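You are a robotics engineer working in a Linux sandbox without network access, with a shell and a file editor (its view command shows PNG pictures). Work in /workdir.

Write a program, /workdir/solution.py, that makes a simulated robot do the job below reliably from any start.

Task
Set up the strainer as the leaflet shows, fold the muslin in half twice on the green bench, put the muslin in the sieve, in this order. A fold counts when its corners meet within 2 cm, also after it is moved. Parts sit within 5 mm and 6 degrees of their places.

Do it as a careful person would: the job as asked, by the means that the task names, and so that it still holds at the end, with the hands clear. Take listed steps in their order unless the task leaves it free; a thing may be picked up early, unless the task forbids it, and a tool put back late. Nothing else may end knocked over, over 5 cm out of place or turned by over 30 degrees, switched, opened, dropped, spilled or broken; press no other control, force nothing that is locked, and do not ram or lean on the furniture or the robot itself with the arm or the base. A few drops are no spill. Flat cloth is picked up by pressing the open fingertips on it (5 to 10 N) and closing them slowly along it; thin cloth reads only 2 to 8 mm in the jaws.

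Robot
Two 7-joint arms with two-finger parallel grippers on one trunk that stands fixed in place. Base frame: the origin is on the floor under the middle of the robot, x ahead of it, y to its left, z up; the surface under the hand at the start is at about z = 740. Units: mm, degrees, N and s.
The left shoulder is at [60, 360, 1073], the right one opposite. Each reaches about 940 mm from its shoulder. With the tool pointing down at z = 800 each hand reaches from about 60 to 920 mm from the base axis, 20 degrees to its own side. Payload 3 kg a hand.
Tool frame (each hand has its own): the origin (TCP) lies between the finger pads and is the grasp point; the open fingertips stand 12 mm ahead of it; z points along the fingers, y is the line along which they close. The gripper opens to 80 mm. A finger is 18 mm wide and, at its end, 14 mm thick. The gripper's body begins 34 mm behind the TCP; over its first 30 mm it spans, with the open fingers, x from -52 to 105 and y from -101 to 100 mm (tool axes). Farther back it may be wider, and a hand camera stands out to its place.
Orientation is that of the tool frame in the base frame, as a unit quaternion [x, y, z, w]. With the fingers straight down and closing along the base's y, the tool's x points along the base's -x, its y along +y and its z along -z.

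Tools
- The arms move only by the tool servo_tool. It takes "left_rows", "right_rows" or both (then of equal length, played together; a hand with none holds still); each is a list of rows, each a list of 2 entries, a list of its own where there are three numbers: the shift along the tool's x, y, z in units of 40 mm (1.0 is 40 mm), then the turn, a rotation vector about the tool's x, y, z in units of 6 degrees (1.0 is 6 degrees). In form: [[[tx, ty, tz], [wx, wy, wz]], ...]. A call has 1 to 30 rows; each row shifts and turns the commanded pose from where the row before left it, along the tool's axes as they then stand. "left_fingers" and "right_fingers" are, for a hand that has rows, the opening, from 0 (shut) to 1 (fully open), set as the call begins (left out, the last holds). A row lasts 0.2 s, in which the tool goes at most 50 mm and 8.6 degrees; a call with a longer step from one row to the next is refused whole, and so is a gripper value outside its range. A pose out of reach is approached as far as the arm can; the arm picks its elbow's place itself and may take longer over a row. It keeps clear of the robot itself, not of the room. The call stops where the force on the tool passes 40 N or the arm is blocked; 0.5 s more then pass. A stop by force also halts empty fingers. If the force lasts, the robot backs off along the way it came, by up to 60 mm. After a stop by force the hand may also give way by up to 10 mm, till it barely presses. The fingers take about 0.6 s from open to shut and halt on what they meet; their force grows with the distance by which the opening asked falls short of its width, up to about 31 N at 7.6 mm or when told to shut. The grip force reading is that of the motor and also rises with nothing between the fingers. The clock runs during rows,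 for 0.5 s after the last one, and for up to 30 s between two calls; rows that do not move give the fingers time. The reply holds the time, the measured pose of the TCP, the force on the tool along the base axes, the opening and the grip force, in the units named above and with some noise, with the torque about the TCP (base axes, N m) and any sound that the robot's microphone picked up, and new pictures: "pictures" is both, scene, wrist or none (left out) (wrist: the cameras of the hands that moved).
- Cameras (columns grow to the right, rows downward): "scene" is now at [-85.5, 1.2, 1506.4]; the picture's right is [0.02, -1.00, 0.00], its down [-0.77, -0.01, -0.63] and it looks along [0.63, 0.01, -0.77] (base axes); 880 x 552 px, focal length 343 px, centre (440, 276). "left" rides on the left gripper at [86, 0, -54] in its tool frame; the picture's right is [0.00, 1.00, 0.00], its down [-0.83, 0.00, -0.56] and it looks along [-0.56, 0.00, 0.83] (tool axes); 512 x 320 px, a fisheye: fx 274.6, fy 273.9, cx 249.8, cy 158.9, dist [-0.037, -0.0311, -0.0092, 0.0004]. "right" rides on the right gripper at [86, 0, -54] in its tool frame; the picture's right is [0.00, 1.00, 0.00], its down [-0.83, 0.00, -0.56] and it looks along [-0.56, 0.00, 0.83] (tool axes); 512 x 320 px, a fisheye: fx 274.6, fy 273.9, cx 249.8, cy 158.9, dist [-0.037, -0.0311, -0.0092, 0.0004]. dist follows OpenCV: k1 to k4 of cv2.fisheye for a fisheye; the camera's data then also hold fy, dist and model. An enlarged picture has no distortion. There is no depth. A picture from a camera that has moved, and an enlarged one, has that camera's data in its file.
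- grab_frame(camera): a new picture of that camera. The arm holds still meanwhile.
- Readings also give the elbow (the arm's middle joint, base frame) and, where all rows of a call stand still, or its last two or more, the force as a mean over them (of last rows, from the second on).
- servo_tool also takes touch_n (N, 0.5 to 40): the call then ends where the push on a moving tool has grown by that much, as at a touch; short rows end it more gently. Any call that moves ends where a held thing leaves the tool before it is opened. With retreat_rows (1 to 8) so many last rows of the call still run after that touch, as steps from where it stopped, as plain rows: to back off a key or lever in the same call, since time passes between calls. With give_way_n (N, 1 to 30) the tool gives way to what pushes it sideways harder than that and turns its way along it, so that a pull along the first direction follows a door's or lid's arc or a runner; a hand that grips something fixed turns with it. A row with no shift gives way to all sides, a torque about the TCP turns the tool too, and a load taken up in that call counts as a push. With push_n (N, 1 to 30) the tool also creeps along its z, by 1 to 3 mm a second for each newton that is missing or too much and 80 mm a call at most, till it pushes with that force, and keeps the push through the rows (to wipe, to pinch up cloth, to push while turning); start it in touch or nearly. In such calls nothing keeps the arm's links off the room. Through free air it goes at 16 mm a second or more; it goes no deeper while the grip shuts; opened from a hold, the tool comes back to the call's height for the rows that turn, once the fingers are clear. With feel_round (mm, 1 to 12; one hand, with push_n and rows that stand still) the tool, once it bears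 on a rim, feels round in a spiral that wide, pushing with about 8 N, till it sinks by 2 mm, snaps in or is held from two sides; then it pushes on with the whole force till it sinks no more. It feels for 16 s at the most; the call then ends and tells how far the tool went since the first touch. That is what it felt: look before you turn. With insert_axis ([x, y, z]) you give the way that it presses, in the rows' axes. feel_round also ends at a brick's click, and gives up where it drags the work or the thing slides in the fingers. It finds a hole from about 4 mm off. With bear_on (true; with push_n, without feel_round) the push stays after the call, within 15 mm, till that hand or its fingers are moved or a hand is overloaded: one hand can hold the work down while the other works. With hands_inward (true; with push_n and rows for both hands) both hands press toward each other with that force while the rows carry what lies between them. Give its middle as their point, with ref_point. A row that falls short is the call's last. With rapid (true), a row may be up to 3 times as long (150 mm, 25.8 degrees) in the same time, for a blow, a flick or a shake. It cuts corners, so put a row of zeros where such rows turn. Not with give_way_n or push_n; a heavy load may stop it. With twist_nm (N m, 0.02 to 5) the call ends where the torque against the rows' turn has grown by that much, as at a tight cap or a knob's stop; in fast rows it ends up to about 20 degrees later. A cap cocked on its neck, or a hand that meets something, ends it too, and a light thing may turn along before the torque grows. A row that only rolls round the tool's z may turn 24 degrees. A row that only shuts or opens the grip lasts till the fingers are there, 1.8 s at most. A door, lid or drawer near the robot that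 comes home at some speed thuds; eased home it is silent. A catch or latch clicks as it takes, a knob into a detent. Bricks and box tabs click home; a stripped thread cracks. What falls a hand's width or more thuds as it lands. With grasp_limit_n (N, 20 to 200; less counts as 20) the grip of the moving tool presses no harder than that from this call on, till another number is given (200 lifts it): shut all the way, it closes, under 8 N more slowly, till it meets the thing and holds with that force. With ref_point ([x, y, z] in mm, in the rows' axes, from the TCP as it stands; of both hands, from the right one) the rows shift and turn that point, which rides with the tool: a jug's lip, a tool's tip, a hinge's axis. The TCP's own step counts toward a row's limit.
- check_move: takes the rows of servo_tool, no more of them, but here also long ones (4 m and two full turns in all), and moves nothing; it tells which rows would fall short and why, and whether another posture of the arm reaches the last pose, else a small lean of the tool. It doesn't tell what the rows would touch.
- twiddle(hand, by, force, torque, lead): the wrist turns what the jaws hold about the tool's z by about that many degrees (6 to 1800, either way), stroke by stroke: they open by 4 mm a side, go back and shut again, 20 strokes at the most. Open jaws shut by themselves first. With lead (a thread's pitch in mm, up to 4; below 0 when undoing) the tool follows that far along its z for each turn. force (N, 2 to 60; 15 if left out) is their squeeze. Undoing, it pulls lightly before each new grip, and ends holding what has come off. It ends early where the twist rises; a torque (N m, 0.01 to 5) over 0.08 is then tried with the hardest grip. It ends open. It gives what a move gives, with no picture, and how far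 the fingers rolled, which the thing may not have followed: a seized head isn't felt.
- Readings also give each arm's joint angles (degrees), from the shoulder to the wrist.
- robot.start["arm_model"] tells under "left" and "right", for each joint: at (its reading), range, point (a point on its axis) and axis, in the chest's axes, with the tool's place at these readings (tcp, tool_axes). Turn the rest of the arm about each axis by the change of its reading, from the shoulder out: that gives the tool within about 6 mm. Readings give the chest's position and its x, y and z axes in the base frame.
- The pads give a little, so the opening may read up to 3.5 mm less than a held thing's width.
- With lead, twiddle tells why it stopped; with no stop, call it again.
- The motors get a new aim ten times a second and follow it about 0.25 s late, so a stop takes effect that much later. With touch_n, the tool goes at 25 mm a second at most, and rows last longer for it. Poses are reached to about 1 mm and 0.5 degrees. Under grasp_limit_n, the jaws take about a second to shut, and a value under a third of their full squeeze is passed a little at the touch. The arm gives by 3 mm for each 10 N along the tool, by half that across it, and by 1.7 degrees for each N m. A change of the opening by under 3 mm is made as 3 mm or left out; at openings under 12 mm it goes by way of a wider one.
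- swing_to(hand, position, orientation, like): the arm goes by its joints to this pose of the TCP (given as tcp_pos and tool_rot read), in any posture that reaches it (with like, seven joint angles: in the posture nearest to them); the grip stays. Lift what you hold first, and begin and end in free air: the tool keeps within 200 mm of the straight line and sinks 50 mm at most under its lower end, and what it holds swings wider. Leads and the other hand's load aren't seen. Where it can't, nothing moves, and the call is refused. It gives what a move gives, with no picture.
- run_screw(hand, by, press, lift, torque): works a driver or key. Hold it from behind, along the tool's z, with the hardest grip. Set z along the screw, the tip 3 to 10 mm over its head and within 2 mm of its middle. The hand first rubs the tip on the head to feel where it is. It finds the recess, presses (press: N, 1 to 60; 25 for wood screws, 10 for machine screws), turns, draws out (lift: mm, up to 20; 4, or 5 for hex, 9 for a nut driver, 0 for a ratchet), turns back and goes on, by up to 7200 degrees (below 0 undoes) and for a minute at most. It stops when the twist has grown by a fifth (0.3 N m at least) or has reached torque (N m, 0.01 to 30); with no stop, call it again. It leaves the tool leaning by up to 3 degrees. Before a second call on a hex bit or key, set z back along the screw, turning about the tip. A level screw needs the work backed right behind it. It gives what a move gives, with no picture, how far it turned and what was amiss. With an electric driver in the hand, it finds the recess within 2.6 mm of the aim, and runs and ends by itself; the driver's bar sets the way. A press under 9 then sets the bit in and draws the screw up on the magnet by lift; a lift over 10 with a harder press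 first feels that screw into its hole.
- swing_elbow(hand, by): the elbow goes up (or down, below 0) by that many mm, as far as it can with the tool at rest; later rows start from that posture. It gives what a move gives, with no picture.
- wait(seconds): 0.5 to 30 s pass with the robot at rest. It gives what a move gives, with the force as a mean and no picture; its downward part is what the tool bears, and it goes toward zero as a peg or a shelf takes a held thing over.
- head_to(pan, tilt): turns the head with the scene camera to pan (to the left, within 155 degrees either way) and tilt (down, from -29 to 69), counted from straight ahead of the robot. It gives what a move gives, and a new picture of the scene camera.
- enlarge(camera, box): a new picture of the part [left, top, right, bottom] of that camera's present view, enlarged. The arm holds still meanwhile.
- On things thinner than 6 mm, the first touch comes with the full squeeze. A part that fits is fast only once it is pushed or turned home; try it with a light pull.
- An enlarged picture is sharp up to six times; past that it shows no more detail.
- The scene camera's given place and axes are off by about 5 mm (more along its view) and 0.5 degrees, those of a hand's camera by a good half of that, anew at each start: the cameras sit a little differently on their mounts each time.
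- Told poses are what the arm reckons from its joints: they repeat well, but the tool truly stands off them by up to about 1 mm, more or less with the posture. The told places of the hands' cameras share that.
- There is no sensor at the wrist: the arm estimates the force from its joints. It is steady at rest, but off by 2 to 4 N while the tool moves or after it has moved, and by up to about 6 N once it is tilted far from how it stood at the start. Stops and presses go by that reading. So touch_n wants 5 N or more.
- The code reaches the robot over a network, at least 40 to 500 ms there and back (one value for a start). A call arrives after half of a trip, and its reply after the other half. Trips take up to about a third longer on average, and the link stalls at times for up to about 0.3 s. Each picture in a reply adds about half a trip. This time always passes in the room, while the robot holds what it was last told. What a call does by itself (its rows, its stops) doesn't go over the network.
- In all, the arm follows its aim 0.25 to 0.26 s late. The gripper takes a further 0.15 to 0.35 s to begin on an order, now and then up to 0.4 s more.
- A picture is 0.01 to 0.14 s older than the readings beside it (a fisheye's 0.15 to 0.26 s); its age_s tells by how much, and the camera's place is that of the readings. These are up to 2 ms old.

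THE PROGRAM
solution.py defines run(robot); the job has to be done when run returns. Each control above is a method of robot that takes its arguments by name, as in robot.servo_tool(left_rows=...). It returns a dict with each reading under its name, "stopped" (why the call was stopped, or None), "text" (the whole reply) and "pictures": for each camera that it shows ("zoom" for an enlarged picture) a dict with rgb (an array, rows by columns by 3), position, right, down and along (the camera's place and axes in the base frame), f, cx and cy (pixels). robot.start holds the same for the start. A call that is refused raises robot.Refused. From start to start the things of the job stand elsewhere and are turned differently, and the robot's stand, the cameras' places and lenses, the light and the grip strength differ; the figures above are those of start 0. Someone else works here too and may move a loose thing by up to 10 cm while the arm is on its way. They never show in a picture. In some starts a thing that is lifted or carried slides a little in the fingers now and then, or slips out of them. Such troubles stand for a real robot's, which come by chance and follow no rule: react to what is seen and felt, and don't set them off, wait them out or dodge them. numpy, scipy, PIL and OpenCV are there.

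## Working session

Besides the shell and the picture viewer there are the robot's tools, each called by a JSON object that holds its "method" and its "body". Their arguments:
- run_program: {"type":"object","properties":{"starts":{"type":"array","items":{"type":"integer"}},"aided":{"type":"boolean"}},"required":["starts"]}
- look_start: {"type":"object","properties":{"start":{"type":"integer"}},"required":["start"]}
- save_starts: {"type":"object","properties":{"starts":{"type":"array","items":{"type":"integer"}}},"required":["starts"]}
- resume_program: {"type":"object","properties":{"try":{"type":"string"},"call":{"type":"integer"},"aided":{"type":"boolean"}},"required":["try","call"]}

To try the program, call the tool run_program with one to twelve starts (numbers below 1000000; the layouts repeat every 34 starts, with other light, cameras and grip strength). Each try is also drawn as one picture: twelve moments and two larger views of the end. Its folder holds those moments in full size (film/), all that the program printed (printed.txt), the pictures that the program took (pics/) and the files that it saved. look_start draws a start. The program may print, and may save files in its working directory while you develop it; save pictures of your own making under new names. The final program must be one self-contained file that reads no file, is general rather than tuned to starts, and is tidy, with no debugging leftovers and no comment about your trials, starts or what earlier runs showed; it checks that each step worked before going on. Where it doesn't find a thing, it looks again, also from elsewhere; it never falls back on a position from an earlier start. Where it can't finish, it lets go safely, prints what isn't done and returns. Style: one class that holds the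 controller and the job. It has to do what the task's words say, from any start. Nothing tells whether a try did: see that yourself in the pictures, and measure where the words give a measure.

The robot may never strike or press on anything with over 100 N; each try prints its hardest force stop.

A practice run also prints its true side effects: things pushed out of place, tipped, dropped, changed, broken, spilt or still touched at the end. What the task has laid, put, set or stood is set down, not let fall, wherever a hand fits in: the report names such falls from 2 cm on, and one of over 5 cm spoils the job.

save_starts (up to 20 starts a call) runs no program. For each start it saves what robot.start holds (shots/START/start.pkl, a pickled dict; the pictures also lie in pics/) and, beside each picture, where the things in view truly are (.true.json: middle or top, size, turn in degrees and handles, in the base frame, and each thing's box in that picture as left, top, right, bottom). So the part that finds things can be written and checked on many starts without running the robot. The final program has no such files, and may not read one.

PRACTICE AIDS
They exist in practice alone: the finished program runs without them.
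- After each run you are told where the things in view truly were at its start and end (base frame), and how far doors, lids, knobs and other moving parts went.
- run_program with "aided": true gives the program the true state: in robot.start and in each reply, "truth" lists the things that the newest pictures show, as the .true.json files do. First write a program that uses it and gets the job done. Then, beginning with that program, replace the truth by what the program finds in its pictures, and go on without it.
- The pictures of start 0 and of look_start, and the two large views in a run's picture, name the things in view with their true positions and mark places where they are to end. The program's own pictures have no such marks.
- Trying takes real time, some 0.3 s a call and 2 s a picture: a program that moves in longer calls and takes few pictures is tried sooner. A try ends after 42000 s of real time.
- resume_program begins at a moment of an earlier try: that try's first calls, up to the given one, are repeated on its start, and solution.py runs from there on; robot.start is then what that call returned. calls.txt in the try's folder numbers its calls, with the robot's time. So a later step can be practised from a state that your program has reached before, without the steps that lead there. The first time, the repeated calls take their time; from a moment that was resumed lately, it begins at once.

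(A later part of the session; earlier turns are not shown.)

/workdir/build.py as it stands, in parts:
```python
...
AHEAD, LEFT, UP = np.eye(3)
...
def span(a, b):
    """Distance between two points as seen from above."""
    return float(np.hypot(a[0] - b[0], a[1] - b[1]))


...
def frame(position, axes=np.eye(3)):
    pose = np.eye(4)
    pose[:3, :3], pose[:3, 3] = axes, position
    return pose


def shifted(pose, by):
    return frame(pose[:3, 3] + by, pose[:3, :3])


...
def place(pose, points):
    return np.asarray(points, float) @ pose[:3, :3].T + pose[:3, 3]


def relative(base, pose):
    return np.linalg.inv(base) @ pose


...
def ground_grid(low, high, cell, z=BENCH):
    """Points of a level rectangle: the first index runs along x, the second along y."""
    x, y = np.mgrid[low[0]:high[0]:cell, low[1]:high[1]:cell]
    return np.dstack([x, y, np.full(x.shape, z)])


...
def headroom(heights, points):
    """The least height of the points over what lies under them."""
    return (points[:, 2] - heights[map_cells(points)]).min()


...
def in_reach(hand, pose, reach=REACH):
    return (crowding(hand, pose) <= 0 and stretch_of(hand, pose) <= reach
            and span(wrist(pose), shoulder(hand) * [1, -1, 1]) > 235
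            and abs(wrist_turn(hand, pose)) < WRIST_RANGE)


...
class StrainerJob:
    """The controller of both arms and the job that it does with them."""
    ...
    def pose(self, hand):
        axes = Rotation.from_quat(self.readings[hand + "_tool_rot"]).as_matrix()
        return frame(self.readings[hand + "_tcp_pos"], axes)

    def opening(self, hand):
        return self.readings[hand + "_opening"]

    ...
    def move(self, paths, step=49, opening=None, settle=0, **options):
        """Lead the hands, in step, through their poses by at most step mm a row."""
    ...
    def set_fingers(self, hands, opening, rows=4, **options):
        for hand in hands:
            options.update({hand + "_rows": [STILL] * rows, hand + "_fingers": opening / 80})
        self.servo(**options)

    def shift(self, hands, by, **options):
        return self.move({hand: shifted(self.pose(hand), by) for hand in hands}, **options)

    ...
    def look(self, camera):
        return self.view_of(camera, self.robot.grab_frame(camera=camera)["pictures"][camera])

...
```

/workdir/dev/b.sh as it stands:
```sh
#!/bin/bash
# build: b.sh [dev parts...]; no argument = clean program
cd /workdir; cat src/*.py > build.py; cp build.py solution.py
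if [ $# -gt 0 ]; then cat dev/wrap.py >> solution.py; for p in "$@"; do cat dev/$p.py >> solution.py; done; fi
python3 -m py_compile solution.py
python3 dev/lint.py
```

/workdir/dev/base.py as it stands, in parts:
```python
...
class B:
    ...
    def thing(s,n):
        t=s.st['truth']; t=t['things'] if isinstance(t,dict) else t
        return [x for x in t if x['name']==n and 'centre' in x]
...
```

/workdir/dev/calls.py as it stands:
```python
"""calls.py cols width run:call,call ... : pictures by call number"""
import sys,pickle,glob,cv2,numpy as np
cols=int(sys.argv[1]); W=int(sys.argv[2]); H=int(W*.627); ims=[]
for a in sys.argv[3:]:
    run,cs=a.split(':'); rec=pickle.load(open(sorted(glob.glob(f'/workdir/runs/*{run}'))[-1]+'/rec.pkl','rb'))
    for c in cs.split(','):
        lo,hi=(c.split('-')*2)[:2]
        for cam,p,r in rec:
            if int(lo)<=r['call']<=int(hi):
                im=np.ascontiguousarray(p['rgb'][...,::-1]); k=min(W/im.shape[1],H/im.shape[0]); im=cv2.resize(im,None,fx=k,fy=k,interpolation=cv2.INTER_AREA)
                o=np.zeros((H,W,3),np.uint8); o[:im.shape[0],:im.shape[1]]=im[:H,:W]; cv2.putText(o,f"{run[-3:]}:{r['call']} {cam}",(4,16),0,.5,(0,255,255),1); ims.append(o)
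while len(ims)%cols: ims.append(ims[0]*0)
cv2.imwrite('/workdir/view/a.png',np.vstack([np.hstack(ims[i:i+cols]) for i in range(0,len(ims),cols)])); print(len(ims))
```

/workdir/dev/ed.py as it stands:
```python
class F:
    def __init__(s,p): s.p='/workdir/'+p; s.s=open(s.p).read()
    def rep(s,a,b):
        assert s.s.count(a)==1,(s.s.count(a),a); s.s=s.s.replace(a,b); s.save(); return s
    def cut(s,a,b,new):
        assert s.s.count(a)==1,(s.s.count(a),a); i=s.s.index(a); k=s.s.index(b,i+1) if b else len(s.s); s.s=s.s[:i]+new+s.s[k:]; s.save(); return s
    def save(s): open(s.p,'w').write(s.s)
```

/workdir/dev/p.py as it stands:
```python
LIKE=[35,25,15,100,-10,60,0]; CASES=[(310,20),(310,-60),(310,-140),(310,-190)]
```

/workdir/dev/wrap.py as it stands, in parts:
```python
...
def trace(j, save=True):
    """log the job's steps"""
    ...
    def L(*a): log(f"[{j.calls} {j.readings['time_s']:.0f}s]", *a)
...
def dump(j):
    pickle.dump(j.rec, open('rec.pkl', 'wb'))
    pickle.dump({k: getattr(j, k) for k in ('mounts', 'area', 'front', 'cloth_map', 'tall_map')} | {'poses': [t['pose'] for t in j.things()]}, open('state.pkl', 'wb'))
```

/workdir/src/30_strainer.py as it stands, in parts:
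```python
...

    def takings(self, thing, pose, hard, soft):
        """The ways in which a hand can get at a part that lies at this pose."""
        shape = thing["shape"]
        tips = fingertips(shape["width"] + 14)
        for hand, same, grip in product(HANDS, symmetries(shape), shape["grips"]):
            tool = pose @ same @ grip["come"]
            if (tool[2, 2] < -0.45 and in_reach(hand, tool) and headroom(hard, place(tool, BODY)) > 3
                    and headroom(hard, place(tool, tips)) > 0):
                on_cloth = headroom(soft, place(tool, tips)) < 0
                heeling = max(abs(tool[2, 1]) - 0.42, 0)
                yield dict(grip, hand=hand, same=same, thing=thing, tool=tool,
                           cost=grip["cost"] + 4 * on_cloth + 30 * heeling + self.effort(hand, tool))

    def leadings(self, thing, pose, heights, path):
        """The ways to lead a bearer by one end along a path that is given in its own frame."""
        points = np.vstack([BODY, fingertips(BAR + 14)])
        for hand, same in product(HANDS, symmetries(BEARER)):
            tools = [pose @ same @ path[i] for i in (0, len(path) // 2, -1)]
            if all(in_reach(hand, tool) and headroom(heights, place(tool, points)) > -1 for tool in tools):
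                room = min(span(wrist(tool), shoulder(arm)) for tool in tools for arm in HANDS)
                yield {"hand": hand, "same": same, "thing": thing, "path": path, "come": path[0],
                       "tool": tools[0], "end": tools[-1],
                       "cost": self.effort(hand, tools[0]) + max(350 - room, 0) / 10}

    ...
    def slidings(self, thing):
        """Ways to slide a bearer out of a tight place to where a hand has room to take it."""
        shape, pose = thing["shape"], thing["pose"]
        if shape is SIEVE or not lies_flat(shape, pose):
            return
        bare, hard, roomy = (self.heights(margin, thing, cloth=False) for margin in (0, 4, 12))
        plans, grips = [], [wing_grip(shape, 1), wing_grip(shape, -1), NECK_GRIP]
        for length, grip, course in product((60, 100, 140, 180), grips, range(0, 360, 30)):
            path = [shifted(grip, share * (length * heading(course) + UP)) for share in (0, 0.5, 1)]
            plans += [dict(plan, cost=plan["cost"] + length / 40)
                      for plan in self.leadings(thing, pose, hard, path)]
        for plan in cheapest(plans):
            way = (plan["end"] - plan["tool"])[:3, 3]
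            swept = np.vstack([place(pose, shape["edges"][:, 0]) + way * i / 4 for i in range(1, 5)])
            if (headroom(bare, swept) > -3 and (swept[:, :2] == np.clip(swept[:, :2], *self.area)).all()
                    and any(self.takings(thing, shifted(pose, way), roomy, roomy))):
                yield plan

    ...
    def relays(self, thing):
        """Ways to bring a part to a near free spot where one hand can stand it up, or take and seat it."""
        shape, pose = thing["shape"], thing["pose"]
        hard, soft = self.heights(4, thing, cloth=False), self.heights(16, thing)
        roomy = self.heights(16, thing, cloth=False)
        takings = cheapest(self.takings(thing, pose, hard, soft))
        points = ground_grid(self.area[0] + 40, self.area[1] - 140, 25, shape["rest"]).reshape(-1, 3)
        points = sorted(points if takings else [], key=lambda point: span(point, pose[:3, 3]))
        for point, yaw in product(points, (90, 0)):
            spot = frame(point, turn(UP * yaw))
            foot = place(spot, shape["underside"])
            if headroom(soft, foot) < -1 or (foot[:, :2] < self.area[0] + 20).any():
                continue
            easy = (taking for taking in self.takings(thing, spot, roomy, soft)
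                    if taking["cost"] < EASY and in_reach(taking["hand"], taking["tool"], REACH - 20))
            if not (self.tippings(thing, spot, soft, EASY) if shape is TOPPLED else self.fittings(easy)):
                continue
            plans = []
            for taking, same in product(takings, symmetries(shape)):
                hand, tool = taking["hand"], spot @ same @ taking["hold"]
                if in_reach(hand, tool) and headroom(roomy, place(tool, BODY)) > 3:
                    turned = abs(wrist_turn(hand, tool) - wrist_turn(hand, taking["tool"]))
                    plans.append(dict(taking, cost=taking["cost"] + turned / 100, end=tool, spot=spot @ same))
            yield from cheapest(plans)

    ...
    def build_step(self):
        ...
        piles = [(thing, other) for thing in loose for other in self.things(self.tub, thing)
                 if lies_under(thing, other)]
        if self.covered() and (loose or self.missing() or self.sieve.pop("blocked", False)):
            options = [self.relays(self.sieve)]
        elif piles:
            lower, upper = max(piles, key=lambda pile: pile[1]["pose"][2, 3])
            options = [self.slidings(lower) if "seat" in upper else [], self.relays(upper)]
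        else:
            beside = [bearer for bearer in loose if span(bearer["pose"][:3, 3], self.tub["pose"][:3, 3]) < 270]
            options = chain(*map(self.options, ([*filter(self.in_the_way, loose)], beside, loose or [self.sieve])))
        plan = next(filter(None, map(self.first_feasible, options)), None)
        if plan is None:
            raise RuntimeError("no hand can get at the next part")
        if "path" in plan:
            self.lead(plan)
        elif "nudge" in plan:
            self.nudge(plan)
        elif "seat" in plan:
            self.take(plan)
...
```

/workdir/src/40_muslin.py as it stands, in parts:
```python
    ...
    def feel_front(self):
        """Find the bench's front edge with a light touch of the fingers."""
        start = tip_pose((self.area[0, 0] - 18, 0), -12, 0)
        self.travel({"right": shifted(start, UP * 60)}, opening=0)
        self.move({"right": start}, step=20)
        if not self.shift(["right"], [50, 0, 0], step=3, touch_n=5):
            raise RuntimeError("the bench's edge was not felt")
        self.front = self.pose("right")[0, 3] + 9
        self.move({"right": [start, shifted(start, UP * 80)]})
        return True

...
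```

```bash
cd /workdir && python3 - <<'E'
exec(open('/workdir/dev/ed.py').read())
f=F('src/30_strainer.py')
f.rep('''            beside = [bearer for bearer in loose if span(bearer["pose"][:3, 3], self.tub["pose"][:3, 3]) < 270]
            options = chain(*map(self.options, ([*filter(self.in_the_way, loose)], beside, loose or [self.sieve])))
''','''            beside = [thing for thing in loose if span(thing["pose"][:3, 3], self.tub["pose"][:3, 3]) < 270]
            options = chain(self.options([*filter(self.in_the_way, loose)]),
                            islice(self.options(beside), 2), self.options(loose or [self.sieve]))
''')
f.rep('''            if all(in_reach(hand, tool) and headroom(heights, place(tool, points)) > -1 for tool in tools):
                room''','''            after = tools[-1] @ relative(tools[0], pose)
            if self.on_bench(thing["shape"], after) and all(
                    in_reach(hand, tool) and headroom(heights, place(tool, points)) > -1 for tool in tools):
                room''')
f.rep('''    def takings(self, thing, pose, hard, soft):
''','''    def on_bench(self, shape, pose):
        """Whether a part at this pose lies well away from the bench's edges."""
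        foot = place(pose, shape["underside"])[:, :2]
        return ((foot > self.area[0] + 40) & (foot < self.area[1] - 30)).all()

    def takings(self, thing, pose, hard, soft):
''')
f.rep('''            if (headroom(bare, swept) > -3 and (swept[:, :2] == np.clip(swept[:, :2], *self.area)).all()
                    and any(self.takings(thing, shifted(pose, way), roomy, roomy))):
''','''            if headroom(bare, swept) > -3 and any(self.takings(thing, shifted(pose, way), roomy, roomy)):
''')
f.rep('''            foot = place(spot, shape["underside"])
            if headroom(soft, foot) < -1 or (foot[:, :2] < self.area[0] + 20).any():
''','''            if headroom(soft, place(spot, shape["underside"])) < -1 or not self.on_bench(shape, spot):
''')
f.rep('ground_grid(self.area[0] + 40,','ground_grid(self.area[0] + 50,')
F('src/40_muslin.py').rep('[50, 0, 0], step=3, touch_n=5','[50, 0, 0], step=2, touch_n=5')
E
python3 dev/order.py | grep -E "RELAY|SLIDE|no hand|^ 0"; cat > dev/x7.py <<'E'
def run(robot):
    j=StrainerJob(robot); trace(j); h='right'
    def s(n): j.look(h); j.L(n,j.pose(h)[:3,3],j.opening(h),j.readings['right_ft_force'],j.readings['right_joint angles'])
    try:
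        s(j.move({h:j.pose(h)@frame([0,0,38])},touch_n=9))
        j.set_fingers([h],26); s(26)
        j.set_fingers([h],20); s(20)
        j.shift([h],UP*1.5); s('up')
        j.set_fingers([h],0); s(0)
    finally: dump(j)
E
dev/b.sh x7
```

```text
 0 r y-492 g-62 r12 c-31 $6 | . | .
 2 . | . | l y-322 g-62 r0 c-414 $2 RELAY | r y-365 g-62 r0 c-6 $4
10 r y-384 g-62 r18 c-106 $8 | . | l y422 g-62 r0 c-166 $2 RELAY | .
12 . | . | l y478 g-62 r0 c-207 $2 RELAY | .
25 . | . | l y-376 g-130 r0 c-360 $6 RELAY | .
```

{"method": "resume_program", "body": {"try": "140_start6120", "call": 75}}

```text
start 6120: the program ran to its end; ended at 138 s after 10 calls; force stops 0; side effects: strain bar is still touched; picture: runs/141_start6120/film.png
truly, at the start (base frame, mm): straining tub middle [554.0, -413.0, 777.0], turned 18.0 degrees; wooden bearer middle [400.0, 216.0, 759.0], turned -91.0 degrees; wooden bearer middle [351.0, -52.0, 759.0], turned -86.0 degrees; wooden bearer middle [363.0, -492.0, 759.0], turned 87.0 degrees; sieve middle [610.0, 241.0, 758.0], turned -105.0 degrees; muslin middle [567.0, -97.0, 750.0], its own corners [[417.0, -2.0, 741.0], [474.0, -237.0, 741.0], [684.0, -193.0, 741.0], [659.0, 52.0, 741.0]], 57% lying open; green bench top [670.0, -100.0, 740.0], turned -90.0 degrees; sieve top [610.0, 241.0, 744.0], turned -105.0 degrees; leaflet middle [851.0, -154.0, 873.0], turned -95.0 degrees
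truly, at the end (base frame, mm): straining tub middle [554.0, -412.0, 777.0], turned 18.0 degrees; wooden bearer middle [553.0, -412.0, 814.0], turned -162.0 degrees; wooden bearer middle [576.0, -483.0, 814.0], turned -162.0 degrees; wooden bearer middle [362.0, -493.0, 761.0], turned 86.0 degrees; sieve middle [610.0, 241.0, 758.0], turned -105.0 degrees; muslin middle [567.0, -97.0, 750.0], its own corners [[417.0, -2.0, 741.0], [474.0, -237.0, 741.0], [684.0, -193.0, 741.0], [659.0, 52.0, 741.0]], 57% lying open; green bench top [670.0, -100.0, 740.0], turned -90.0 degrees; sieve top [610.0, 241.0, 744.0], turned -105.0 degrees
```

```bash
cd /workdir && cut -c1-190 runs/141*/log.txt; python3 dev/calls.py 5 380 141_start6120:2,4,6,8,10
```

```text
[2 126s] False [ 355.9 -553.2  763.9] 32.0 [-0.5, 1.1, 0.3] [-123.9, -57.1, 113.3, 160.0, 127.6, 57.5, -203.1]
[4 128s] 26 [ 355.7 -553.3  764. ] 26.0 [-1.2, 1.6, -0.9] [-124.0, -57.1, 113.3, 160.1, 128.2, 57.8, -203.7]
[6 134s] 20 [ 355.8 -553.3  763.8] 23.0 [-1.4, 0.9, -0.2] [-124.0, -57.1, 113.3, 160.1, 128.2, 57.8, -203.7]
[8 136s] up [ 355.6 -553.6  766.9] 21.1 [0.2, -0.3, 1.9] [-122.6, -58.7, 112.5, 160.6, 128.2, 59.2, -202.3]
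[10 138s] 0 [ 354.7 -553.8  768.6] 17.9 [-1.8, 2.1, 9.3] [-122.5, -58.5, 112.0, 160.8, 127.6, 59.4, -202.2]
5
```

View /workdir/view/a.png

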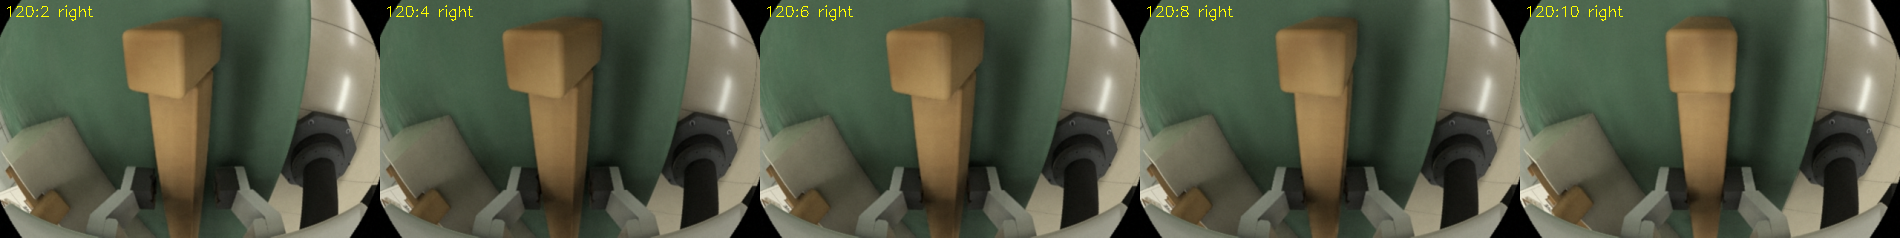

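```bash
cd /workdir && cat > dev/x7.py <<'E'
def run(robot):
    j=StrainerJob(robot); trace(j); h='right'
    def s(n): j.look(h); j.L(n,j.pose(h)[:3,3],j.opening(h),j.readings['right_grip_force'],j.readings['right_ft_force'])
    try:
        s('start')
        j.set_fingers([h],0); s('wait')
        j.set_fingers([h],0); s('wait')
    finally: dump(j)
E
dev/b.sh x7; sed -n 75,86p runs/140_start6120/calls.txt | tr '\n' '|'
```

```text
75 123.4 s grab_frame|76 125.7 s servo_tool|77 128.0 s servo_tool|78 128.9 s servo_tool|79 130.4 s servo_tool|80 131.4 s servo_tool|81 132.9 s servo_tool|82 135.2 s servo_tool|83 137.0 s servo_tool|84 139.9 s servo_tool|85 142.9 s swing_to|86 143.1 s enlarge|
```

{"method": "resume_program", "body": {"try": "140_start6120", "call": 78}}

```text
start 6120: the program ran to its end; ended at 133 s after 5 calls; force stops 0; side effects: strain bar is still touched; picture: runs/142_start6120/film.png
truly, at the start (base frame, mm): straining tub middle [554.0, -413.0, 777.0], turned 18.0 degrees; wooden bearer middle [400.0, 216.0, 759.0], turned -91.0 degrees; wooden bearer middle [351.0, -52.0, 759.0], turned -86.0 degrees; wooden bearer middle [363.0, -492.0, 759.0], turned 87.0 degrees; sieve middle [610.0, 241.0, 758.0], turned -105.0 degrees; muslin middle [567.0, -97.0, 750.0], its own corners [[417.0, -2.0, 741.0], [474.0, -237.0, 741.0], [684.0, -193.0, 741.0], [659.0, 52.0, 741.0]], 57% lying open; green bench top [670.0, -100.0, 740.0], turned -90.0 degrees; sieve top [610.0, 241.0, 744.0], turned -105.0 degrees; leaflet middle [851.0, -154.0, 873.0], turned -95.0 degrees
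truly, at the end (base frame, mm): straining tub middle [554.0, -412.0, 777.0], turned 18.0 degrees; wooden bearer middle [553.0, -412.0, 814.0], turned -162.0 degrees; wooden bearer middle [576.0, -483.0, 814.0], turned -162.0 degrees; wooden bearer middle [363.0, -492.0, 760.0], turned 86.0 degrees; sieve middle [610.0, 241.0, 758.0], turned -105.0 degrees; muslin middle [567.0, -97.0, 750.0], its own corners [[417.0, -2.0, 741.0], [474.0, -237.0, 741.0], [684.0, -193.0, 741.0], [659.0, 52.0, 741.0]], 57% lying open; green bench top [670.0, -100.0, 740.0], turned -90.0 degrees; sieve top [610.0, 241.0, 744.0], turned -105.0 degrees
```

```bash
cd /workdir && cut -c1-190 runs/142*/log.txt; python3 dev/calls.py 3 380 142_start6120:1,3,5
```

```text
[1 129s] start [ 356.  -553.6  766.5] 22.4 20.2 [-0.5, 0.6, -1.8]
[3 131s] wait [ 356.  -553.4  766.3] 22.4 20.7 [-0.4, 0.5, -1.8]
[5 132s] wait [ 356.  -553.4  766.3] 22.4 20.7 [-0.4, 0.4, -1.7]
3
```

View /workdir/view/a.png

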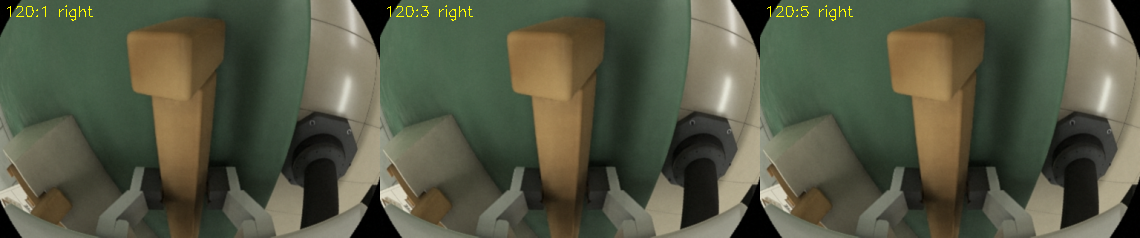

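```bash
cd /workdir && ls src dev | head -80 && wc src/* && cat dev/b.sh
```

```text
dev:
b.sh
base.py
calls.py
col.py
crowd.py
e1.py
e10.py
e11.py
e12.py
e13.py
e14.py
e15.py
e16.py
e17.py
e18.py
e2.py
e3.py
e4.py
e5.py
e6.py
e7.py
e8.py
e9.py
ed.py
embed.py
expo.py
full.py
hs.py
ht.py
kin.py
last.py
lg.sh
lint.py
list.py
mc.py
mk.sh
mont.py
nop.py
nt.py
off.py
order.py
p.py
pk.py
pp.py
pq.py
q.py
r1.py
r10.py
r2.py
r3.py
r4.py
r5.py
r6.py
r7.py
r8.py
r9.py
rd.py
rows.py
rs.py
rubs.py
sb.sh
seatchk.py
sheet.py
src_bak1
src_bak3
src_bak4
src_bak5
src_bak6
src_bak7
st.py
sum.sh
sv.py
t1.py
t2.py
t3.py
t4.py
t5.py
t6.py
t7.py
  454  2729 20555 src/10_head.py
   50   294  2311 src/15_cloth_vision.py
  570  3395 28589 src/20_room.py
  383  2257 20861 src/30_strainer.py
  283  1922 16581 src/40_muslin.py
   73   320  3415 src/90_job.py
 1813 10917 92312 total
#!/bin/bash
# build: b.sh [dev parts...]; no argument = clean program
cd /workdir; cat src/*.py > build.py; cp build.py solution.py
if [ $# -gt 0 ]; then cat dev/wrap.py >> solution.py; for p in "$@"; do cat dev/$p.py >> solution.py; done; fi
python3 -m py_compile solution.py
python3 dev/lint.py
```

```bash
cd /workdir && cat src/30_strainer.py
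```

```text
    # ------------------------------------------------------------ setting up the strainer

    def seats(self, shape):
        """Where parts of this shape belong on the tub; x runs along the bearers."""
        if shape is SIEVE:
            return [self.tub["pose"] @ frame([0, 0, NOTCH_FLOOR + BAR])]
        return [self.tub["pose"] @ frame([0, y, NOTCH_FLOOR + BAR / 2]) for y in NOTCHES]

    def effort(self, hand, tool):
        """How awkward a grip is for the arm; one that has been tried before counts as worse."""
        tips = fingertips(30)
        repeats = sum(np.allclose(place(tool, tips), place(old, tips), atol=10) for old in self.grips_tried)
        return abs(wrist_turn(hand, tool)) / 200 + stretch_of(hand, tool) / 400 + 4 * repeats ** 2

    def on_bench(self, shape, pose):
        """Whether a part at this pose lies well away from the bench's edges."""
        foot = place(pose, shape["underside"])[:, :2]
        return ((foot > self.area[0] + 40) & (foot < self.area[1] - 30)).all()

    def takings(self, thing, pose, hard, soft):
        """The ways in which a hand can get at a part that lies at this pose."""
        shape = thing["shape"]
        tips = fingertips(shape["width"] + 14)
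        for hand, same, grip in product(HANDS, symmetries(shape), shape["grips"]):
            tool = pose @ same @ grip["come"]
            if (tool[2, 2] < -0.45 and in_reach(hand, tool) and headroom(hard, place(tool, BODY)) > 3
                    and headroom(hard, place(tool, tips)) > 0):
                on_cloth = headroom(soft, place(tool, tips)) < 0
                heeling = max(abs(tool[2, 1]) - 0.42, 0)
                yield dict(grip, hand=hand, same=same, thing=thing, tool=tool,
                           cost=grip["cost"] + 4 * on_cloth + 30 * heeling + self.effort(hand, tool))

    def leadings(self, thing, pose, heights, path):
        """The ways to lead a bearer by one end along a path that is given in its own frame."""
        points = np.vstack([BODY, fingertips(BAR + 14)])
        for hand, same in product(HANDS, symmetries(BEARER)):
            tools = [pose @ same @ path[i] for i in (0, len(path) // 2, -1)]
            after = tools[-1] @ relative(tools[0], pose)
            if self.on_bench(thing["shape"], after) and all(
                    in_reach(hand, tool) and headroom(heights, place(tool, points)) > -1 for tool in tools):
                room = min(span(wrist(tool), shoulder(arm)) for tool in tools for arm in HANDS)
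                yield {"hand": hand, "same": same, "thing": thing, "path": path, "come": path[0],
                       "tool": tools[0], "end": tools[-1],
                       "cost": self.effort(hand, tools[0]) + max(350 - room, 0) / 10}

    def tippings(self, thing, pose, heights, limit=HOPELESS):
        """The ways to stand a toppled bearer up where it lies, best first."""
        if thing["shape"] is not TOPPLED or not lies_flat(TOPPLED, pose):
            return []
        return cheapest(chain(*(self.leadings(thing, pose, heights, tipping(s)) for s in (1, -1))), limit)

    def slidings(self, thing):
        """Ways to slide a bearer out of a tight place to where a hand has room to take it."""
        shape, pose = thing["shape"], thing["pose"]
        if shape is SIEVE or not lies_flat(shape, pose):
            return
        bare, hard, roomy = (self.heights(margin, thing, cloth=False) for margin in (0, 4, 12))
        plans, grips = [], [wing_grip(shape, 1), wing_grip(shape, -1), NECK_GRIP]
        for length, grip, course in product((60, 100, 140, 180), grips, range(0, 360, 30)):
            path = [shifted(grip, share * (length * heading(course) + UP)) for share in (0, 0.5, 1)]
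            plans += [dict(plan, cost=plan["cost"] + length / 40)
                      for plan in self.leadings(thing, pose, hard, path)]
        for plan in cheapest(plans):
            way = (plan["end"] - plan["tool"])[:3, 3]
            swept = np.vstack([place(pose, shape["edges"][:, 0]) + way * i / 4 for i in range(1, 5)])
            if headroom(bare, swept) > -3 and any(self.takings(thing, shifted(pose, way), roomy, roomy)):
                yield plan

    def fittings(self, takings):
        """Of these ways to take a part, those after which the same hand can seat it, best first."""
        plans = []
        for taking in takings:
            hand, shape = taking["hand"], taking["thing"]["shape"]
            if not taking["exact"] or taking["cost"] > HOPELESS:
                continue
            taken = [bearer for bearer in self.bearers if shape is BEARER and "seat" in bearer]
            free = [seat for seat in self.seats(shape) if all(off_by(b, seat) > 20 for b in taken)]
            seat = max(free, key=lambda seat: span(seat[:3, 3], (0, 0)))
            for goal in (seat, seat @ frame(0, turn(UP * 180))):
                tool = leaned_in(hand, goal @ taking["hold"], 5, REACH)
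                if in_reach(hand, tool, REACH + 10):
                    cost = (taking["cost"] + abs(wrist_turn(hand, tool)) / 200 + stretch_of(hand, tool) / 200
                            + 20 * self.tall_map[map_cells(place(tool, BODY))].mean() ** 0.3)
                    plans.append(dict(taking, cost=cost, end=tool, seat=relative(self.tub["pose"], goal)))
        return cheapest(plans)

    def nudgings(self, takings):
        """Of these ways to take a part, those that slide home a sieve that all but sits on its seat."""
        plans, (seat,) = [], self.seats(SIEVE)
        for taking in takings:
            if taking["thing"] is self.sieve and off_by(self.sieve, seat) < NUDGE:
                nudge = max((seat @ same @ np.linalg.inv(self.sieve["pose"]) for same in symmetries(SIEVE)),
                            key=np.trace)
                plans.append(dict(taking, nudge=nudge, end=nudge @ taking["tool"]))
        return cheapest(plans, HOPELESS)

    def relays(self, thing):
        """Ways to bring a part to a near free spot where one hand can stand it up, or take and seat it."""
        shape, pose = thing["shape"], thing["pose"]
        hard, soft = self.heights(4, thing, cloth=False), self.heights(16, thing)
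        roomy = self.heights(16, thing, cloth=False)
        takings = cheapest(self.takings(thing, pose, hard, soft))
        points = ground_grid(self.area[0] + 50, self.area[1] - 140, 25, shape["rest"]).reshape(-1, 3)
        points = sorted(points if takings else [], key=lambda point: span(point, pose[:3, 3]))
        for point, yaw in product(points, (90, 0)):
            spot = frame(point, turn(UP * yaw))
            if headroom(soft, place(spot, shape["underside"])) < -1 or not self.on_bench(shape, spot):
                continue
            easy = (taking for taking in self.takings(thing, spot, roomy, soft)
                    if taking["cost"] < EASY and in_reach(taking["hand"], taking["tool"], REACH - 20))
            if not (self.tippings(thing, spot, soft, EASY) if shape is TOPPLED else self.fittings(easy)):
                continue
            plans = []
            for taking, same in product(takings, symmetries(shape)):
                hand, tool = taking["hand"], spot @ same @ taking["hold"]
                if in_reach(hand, tool) and headroom(roomy, place(tool, BODY)) > 3:
                    turned = abs(wrist_turn(hand, tool) - wrist_turn(hand, taking["tool"]))
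                    plans.append(dict(taking, cost=taking["cost"] + turned / 100, end=tool, spot=spot @ same))
            yield from cheapest(plans)

    def in_the_way(self, bearer):
        """Whether a loose bearer lies on something, or where the seated ones would cover it."""
        return (bearer["pose"][2, 3] > bearer["shape"]["rest"] + 12
                or any(lies_under(bearer, dict(part(BEARER, seat), seat=seat)) for seat in self.seats(BEARER)))

    def options(self, loose):
        """Lists of plans for these parts, the most direct first."""
        takings = [taking for thing in loose for taking in self.takings(
            thing, thing["pose"], self.heights(4, thing, cloth=False), self.heights(16, thing))]
        yield self.nudgings(takings)
        yield self.fittings(takings)
        for thing in loose:
            yield self.tippings(thing, thing["pose"], self.heights(4, thing))
        yield from map(self.relays, loose)
        yield from map(self.slidings, loose)

    def first_feasible(self, plans):
        for plan in islice(plans, 25):
            tool, end = plan["tool"], plan["end"]
            stations = [shifted(tool, UP * 130), tool @ frame([0, 0, -38]), tool,
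                        shifted(tool, UP * 100), shifted(end, UP * 100), end]
            if self.can_follow(plan["hand"], stations):
                return plan
        return None

    def see_again(self, hand, thing):
        """The part's pose as this hand's camera shows it, unless it has been moved meanwhile."""
        seen, view = dict(thing), self.look(hand)
        fit([view], [seen], self.things(thing))
        likeness = seen["match"] * filled(view, seen, self.things(thing) + view["hand"])
        if likeness < 0.6 or span(seen["pose"][:3, 3], thing["pose"][:3, 3]) > 8:
            thing["lost"] = True
            raise RuntimeError(f"the {thing['shape']['name']} is not where it was seen")
        return seen["pose"]

    def reach_for(self, plan):
        """Look at the part once more from above and bring the open fingers round it."""
        self.grips_tried.append(plan["tool"])
        hand, thing = plan["hand"], plan["thing"]
        shape = thing["shape"]
        thing["pose"] = thing["pose"] @ plan["same"]
        self.park([other for other in HANDS if other != hand])
        self.travel({hand: shifted(thing["pose"] @ plan["come"], UP * 130)}, opening=60, settle=2)
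        thing["pose"] = self.see_again(hand, thing)
        tool = thing["pose"] @ plan["come"]
        self.move({hand: tool @ frame([0, 0, -38])}, opening=shape["width"] + 14, step=30, settle=1)
        self.see_again(hand, thing)
        if self.move({hand: tool}, touch_n=9):
            raise RuntimeError(f"the hand met something on its way to the {shape['name']}")

    def lead(self, plan):
        """Grip one end and take it along its path; the bearer is then looked for anew."""
        hand, thing = plan["hand"], plan["thing"]
        self.reach_for(plan)
        self.set_fingers([hand], 0)
        thing["lost"] = True
        try:
            self.move({hand: [thing["pose"] @ tool for tool in plan["path"]]}, step=12, settle=1)
        finally:
            self.release(hand, BAR)

    def take(self, plan):
        """Grip the part and draw it clear."""
        hand, thing = plan["hand"], plan["thing"]
        self.reach_for(plan)
        shape, tool = thing["shape"], self.pose(hand)
        held = np.linalg.inv(plan["hold"])
        held[[0, 2], 3] = relative(tool, thing["pose"])[[0, 2], 3]
        thing.pop("seat", None)
        self.load = dict(plan, origin=thing["pose"], held=held, bias=np.eye(4))
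        if plan["roll"]:
            self.set_fingers([hand], shape["width"] + 2)
            self.shift([hand], UP * 1.5)
        self.set_fingers([hand], 0)
        self.see_load()
        bias = relative(self.load["held"], held)
        if shape is BEARER and np.abs(bias[:3, 3]).max() < 4:
            self.load.update(held=held, bias=bias)
        foot = place(thing["pose"], shape["underside"])
        if ndimage.binary_dilation(self.cloth_map, iterations=6)[map_cells(foot)].any():
            cloth = MAP[self.cloth_map].mean(0)
            away = unit(level(tool[:3, 1] * (tool[:3, 1] @ (thing["pose"][:3, 3] - cloth)), 0))
            hard = self.heights(4, thing, cloth=False)
            points = np.vstack([foot, place(tool, BODY), place(tool, fingertips(shape["width"]))])
            slide = UP * 4
            while span(slide, (0, 0)) < 50 and headroom(hard, points + slide + 10 * away) > 0:
                slide = slide + 10 * away
            self.move({hand: [shifted(tool, UP * 4), shifted(tool, slide)]}, step=12)
        self.shift([hand], UP * 25, step=15)

    def feel_load(self):
        hand, thing = self.load["hand"], self.load["thing"]
        if abs(self.opening(hand) - thing["shape"]["width"]) > 4:
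            raise RuntimeError(f"the {thing['shape']['name']} is not square in the jaws")
        thing["pose"] = self.pose(hand) @ self.load["held"]

    def see_load(self, with_tub=False):
        """Measure how the part sits in the jaws, and where the tub is if enough of it shows.

        The bias is what this close view got wrong when the part had just been gripped.
        """
        self.feel_load()
        hand, thing = self.load["hand"], self.load["thing"]
        seen = part(thing["shape"], thing["pose"] @ np.linalg.inv(self.load["bias"]), HELD)
        tub = dict(self.tub)
        views = [self.look(hand)]
        if thing["shape"] is SIEVE or not self.load["exact"]:
            views.append(self.zoom_on(thing["pose"][:3, 3], 190))
        fit(views, [seen, tub], self.things(thing, self.tub))
        if seen["match"] < 0.3:
            raise RuntimeError(f"the {thing['shape']['name']} is not seen in the jaws")
        if with_tub and thing["shape"] is SIEVE:
            rest_at(BENCH + self.load["seat"][2, 3], views, seen, self.things(thing), within=6.5)
        thing["pose"] = seen["pose"] @ self.load["bias"]
        self.load["held"] = relative(self.pose(hand), thing["pose"])
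        if with_tub and tub["match"] > 0.4:
            self.tub["pose"] = tub["pose"]
        elif with_tub and tub["sighted"] > 25:
            raise RuntimeError("the tub is not where it was seen")

    def tool_for(self, goal, above):
        """The tool's pose that holds the load this far above a goal."""
        tool = shifted(goal, UP * above) @ np.linalg.inv(self.load["held"])
        return leaned_in(self.load["hand"], tool, 5, REACH)

    def carry(self, goal, above):
        """Take the load over a goal, low but with room for a bearer to tilt in the jaws over the tub."""
        hand, thing = self.load["hand"], self.load["thing"]
        load, heights = place(self.load["held"], thing["shape"]["underside"]), self.heights(12, thing)
        if thing["shape"] is not SIEVE:
            heights[heights > BENCH + NOTCH_FLOOR] += 20
        self.move({hand: self.route(hand, self.tool_for(goal, above), heights, load, margin=22)}, settle=2)

    def release(self, hand, width):
        self.set_fingers([hand], width + 14)
        self.load = None
        clear = self.pose(hand) @ frame([0, 0, -40])
        self.move({hand: [clear, leaned_in(hand, shifted(clear, UP * 100))]}, step=30, settle=2)

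    def set_down(self, goal):
        hand, thing = self.load["hand"], self.load["thing"]
        self.carry(goal, 25)
        self.see_load()
        self.move({hand: [self.tool_for(goal, 25), self.tool_for(goal, 8)]}, step=15)
        self.move({hand: self.tool_for(goal, -3)}, touch_n=6, step=3)
        thing["pose"] = goal
        self.release(hand, thing["shape"]["width"])

    def lower_onto(self, goal):
        """Line the load up just over its seat and lower it till it touches."""
        hand, thing = self.load["hand"], self.load["thing"]
        if off_by(thing, at_height(goal, thing["pose"][2, 3])) > 6:
            self.carry(goal, 45)
        hover = self.tool_for(goal, 22)
        ends = place(self.load["held"], MARKS[:2])
        for _ in range(3):
            self.move({hand: hover}, step=15)
            if np.abs(place(hover, ends) - place(self.pose(hand), ends))[:, :2].max() < 0.7:
                break
        path = [self.tool_for(goal, z) for z in (18, 15, 12, 11, 10, 9, 8, 7, 6, 4, 2, 0.5, -0.5)]
        if self.move({hand: path}, touch_n=5, settle=1):
            self.set_fingers([hand], 0, rows=1)

    def rub_in(self, goal, size):
        """Slide the bearer about under a light push; if an end stays up, jiggle it between loose jaws."""
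        hand, bearer = self.load["hand"], self.load["thing"]
        off = relative(goal, bearer["pose"])
        square = goal @ np.linalg.inv(frame(level(off[:3, 3], 0), turn(UP * bearing(off[:3, 0]))))
        middle = square @ relative(goal, self.pose(hand))
        path = [shifted(middle, goal[:3, :3] @ [0.8 * size * np.sin(phase), size * np.sin(2 * phase), 0])
                for phase in np.linspace(0, 2 * np.pi, 25)]
        self.move({hand: path}, push_n=5)
        self.see_load()
        if perched(bearer, goal):
            self.set_fingers([hand], BAR + 4, rows=2)
            path = [shifted(self.pose(hand), by * size * goal[:3, 1] + 2 * UP) for by in (1.5, -1.5, 0)]
            self.move({hand: path}, step=2)
            self.set_fingers([hand], 0, rows=3)

    def seat(self):
        """Fit the load on the tub. A sieve that lands on a row of end blocks shows by its slope which one."""
        hand, thing, seat = self.load["hand"], self.load["thing"], self.load["seat"]
        self.carry(self.tub["pose"] @ seat, 45)
        self.see_load(with_tub=True)
        self.lower_onto(self.tub["pose"] @ seat)
        downhill = 0.0
        for size in (2.0, 2.6, 3.4, 4.5):
            self.see_load(with_tub=True)
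            goal = self.tub["pose"] @ seat
            astray = span(thing["pose"][:3, 3], goal[:3, 3]) > 6
            if thing["shape"] is SIEVE and perched(thing, goal):
                downhill += np.clip(200 * goal[:3, 0] @ thing["pose"][:3, 2], -4, 4)
                self.lower_onto(goal @ frame(downhill * AHEAD))
            elif astray or (thing["shape"] is SIEVE and off_by(thing, goal) > size):
                self.lower_onto(goal)
            elif perched(thing, goal):
                self.rub_in(goal, size)
            else:
                break
        self.release(hand, thing["shape"]["width"])
        self.confirm_seat(hand, thing, seat)

    def nudge(self, plan):
        """Slide the sieve on the bearers by as much as it was seen to lie off its seat."""
        hand, sieve = plan["hand"], plan["thing"]
        self.reach_for(plan)
        self.set_fingers([hand], 0)
        try:
            self.move({hand: shifted(plan["nudge"] @ self.pose(hand), UP / 2)}, step=1.5, settle=2)
            sieve["pose"] = plan["nudge"] @ sieve["pose"]
        finally:
            self.release(hand, SIEVE["width"])
        self.confirm_seat(hand, sieve, relative(self.tub["pose"], *self.seats(SIEVE)), leeway=1)

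    def confirm_seat(self, hand, thing, seat, leeway=0):
        """Look from above, from the side and from the head whether the part sits on its seat."""
        views, tool = [self.look(hand)], self.pose(hand)
        aside = level(tool[:3, 1], 0) * np.copysign(120, tool[:3, 1] @ (PARKED[hand] - tool)[:3, 3])
        self.travel({hand: leaned_in(hand, shifted(tool, aside + UP * 40))}, settle=2)
        views.append(self.look(hand))
        self.park()
        views.append(self.zoom_on(self.tub["pose"][:3, 3], 190))
        seen = part(thing["shape"], thing["pose"], FREE)
        fit(views, [seen, self.tub], self.things(thing, self.tub))
        rest_at(BENCH + seat[2, 3], views, seen, self.things(thing))
        thing["pose"] = seen["pose"]
        off = off_by(thing, self.tub["pose"] @ seat)
        thing["blocked"] = off > NUDGE
        if seen["match"] > 0.55 and off < thing["shape"]["play"] + leeway:
            thing["seat"] = seat

    def build_step(self):
        """Make the next move toward the finished strainer. Tells whether it already stands."""
        self.survey()
        if self.stands():
            return True
        loose = [bearer for bearer in self.bearers if "seat" not in bearer]
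        piles = [(thing, other) for thing in loose for other in self.things(self.tub, thing)
                 if lies_under(thing, other)]
        if self.covered() and (loose or self.missing() or self.sieve.pop("blocked", False)):
            options = [self.relays(self.sieve)]
        elif piles:
            lower, upper = max(piles, key=lambda pile: pile[1]["pose"][2, 3])
            options = [self.slidings(lower) if "seat" in upper else [], self.relays(upper)]
        else:
            beside = [thing for thing in loose if span(thing["pose"][:3, 3], self.tub["pose"][:3, 3]) < 270]
            options = chain(self.options([*filter(self.in_the_way, loose)]),
                            islice(self.options(beside), 2), self.options(loose or [self.sieve]))
        plan = next(filter(None, map(self.first_feasible, options)), None)
        if plan is None:
            raise RuntimeError("no hand can get at the next part")
        if "path" in plan:
            self.lead(plan)
        elif "nudge" in plan:
            self.nudge(plan)
        elif "seat" in plan:
            self.take(plan)
            self.seat()
        else:
            self.take(plan)
            self.set_down(plan["spot"])
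        return False
```

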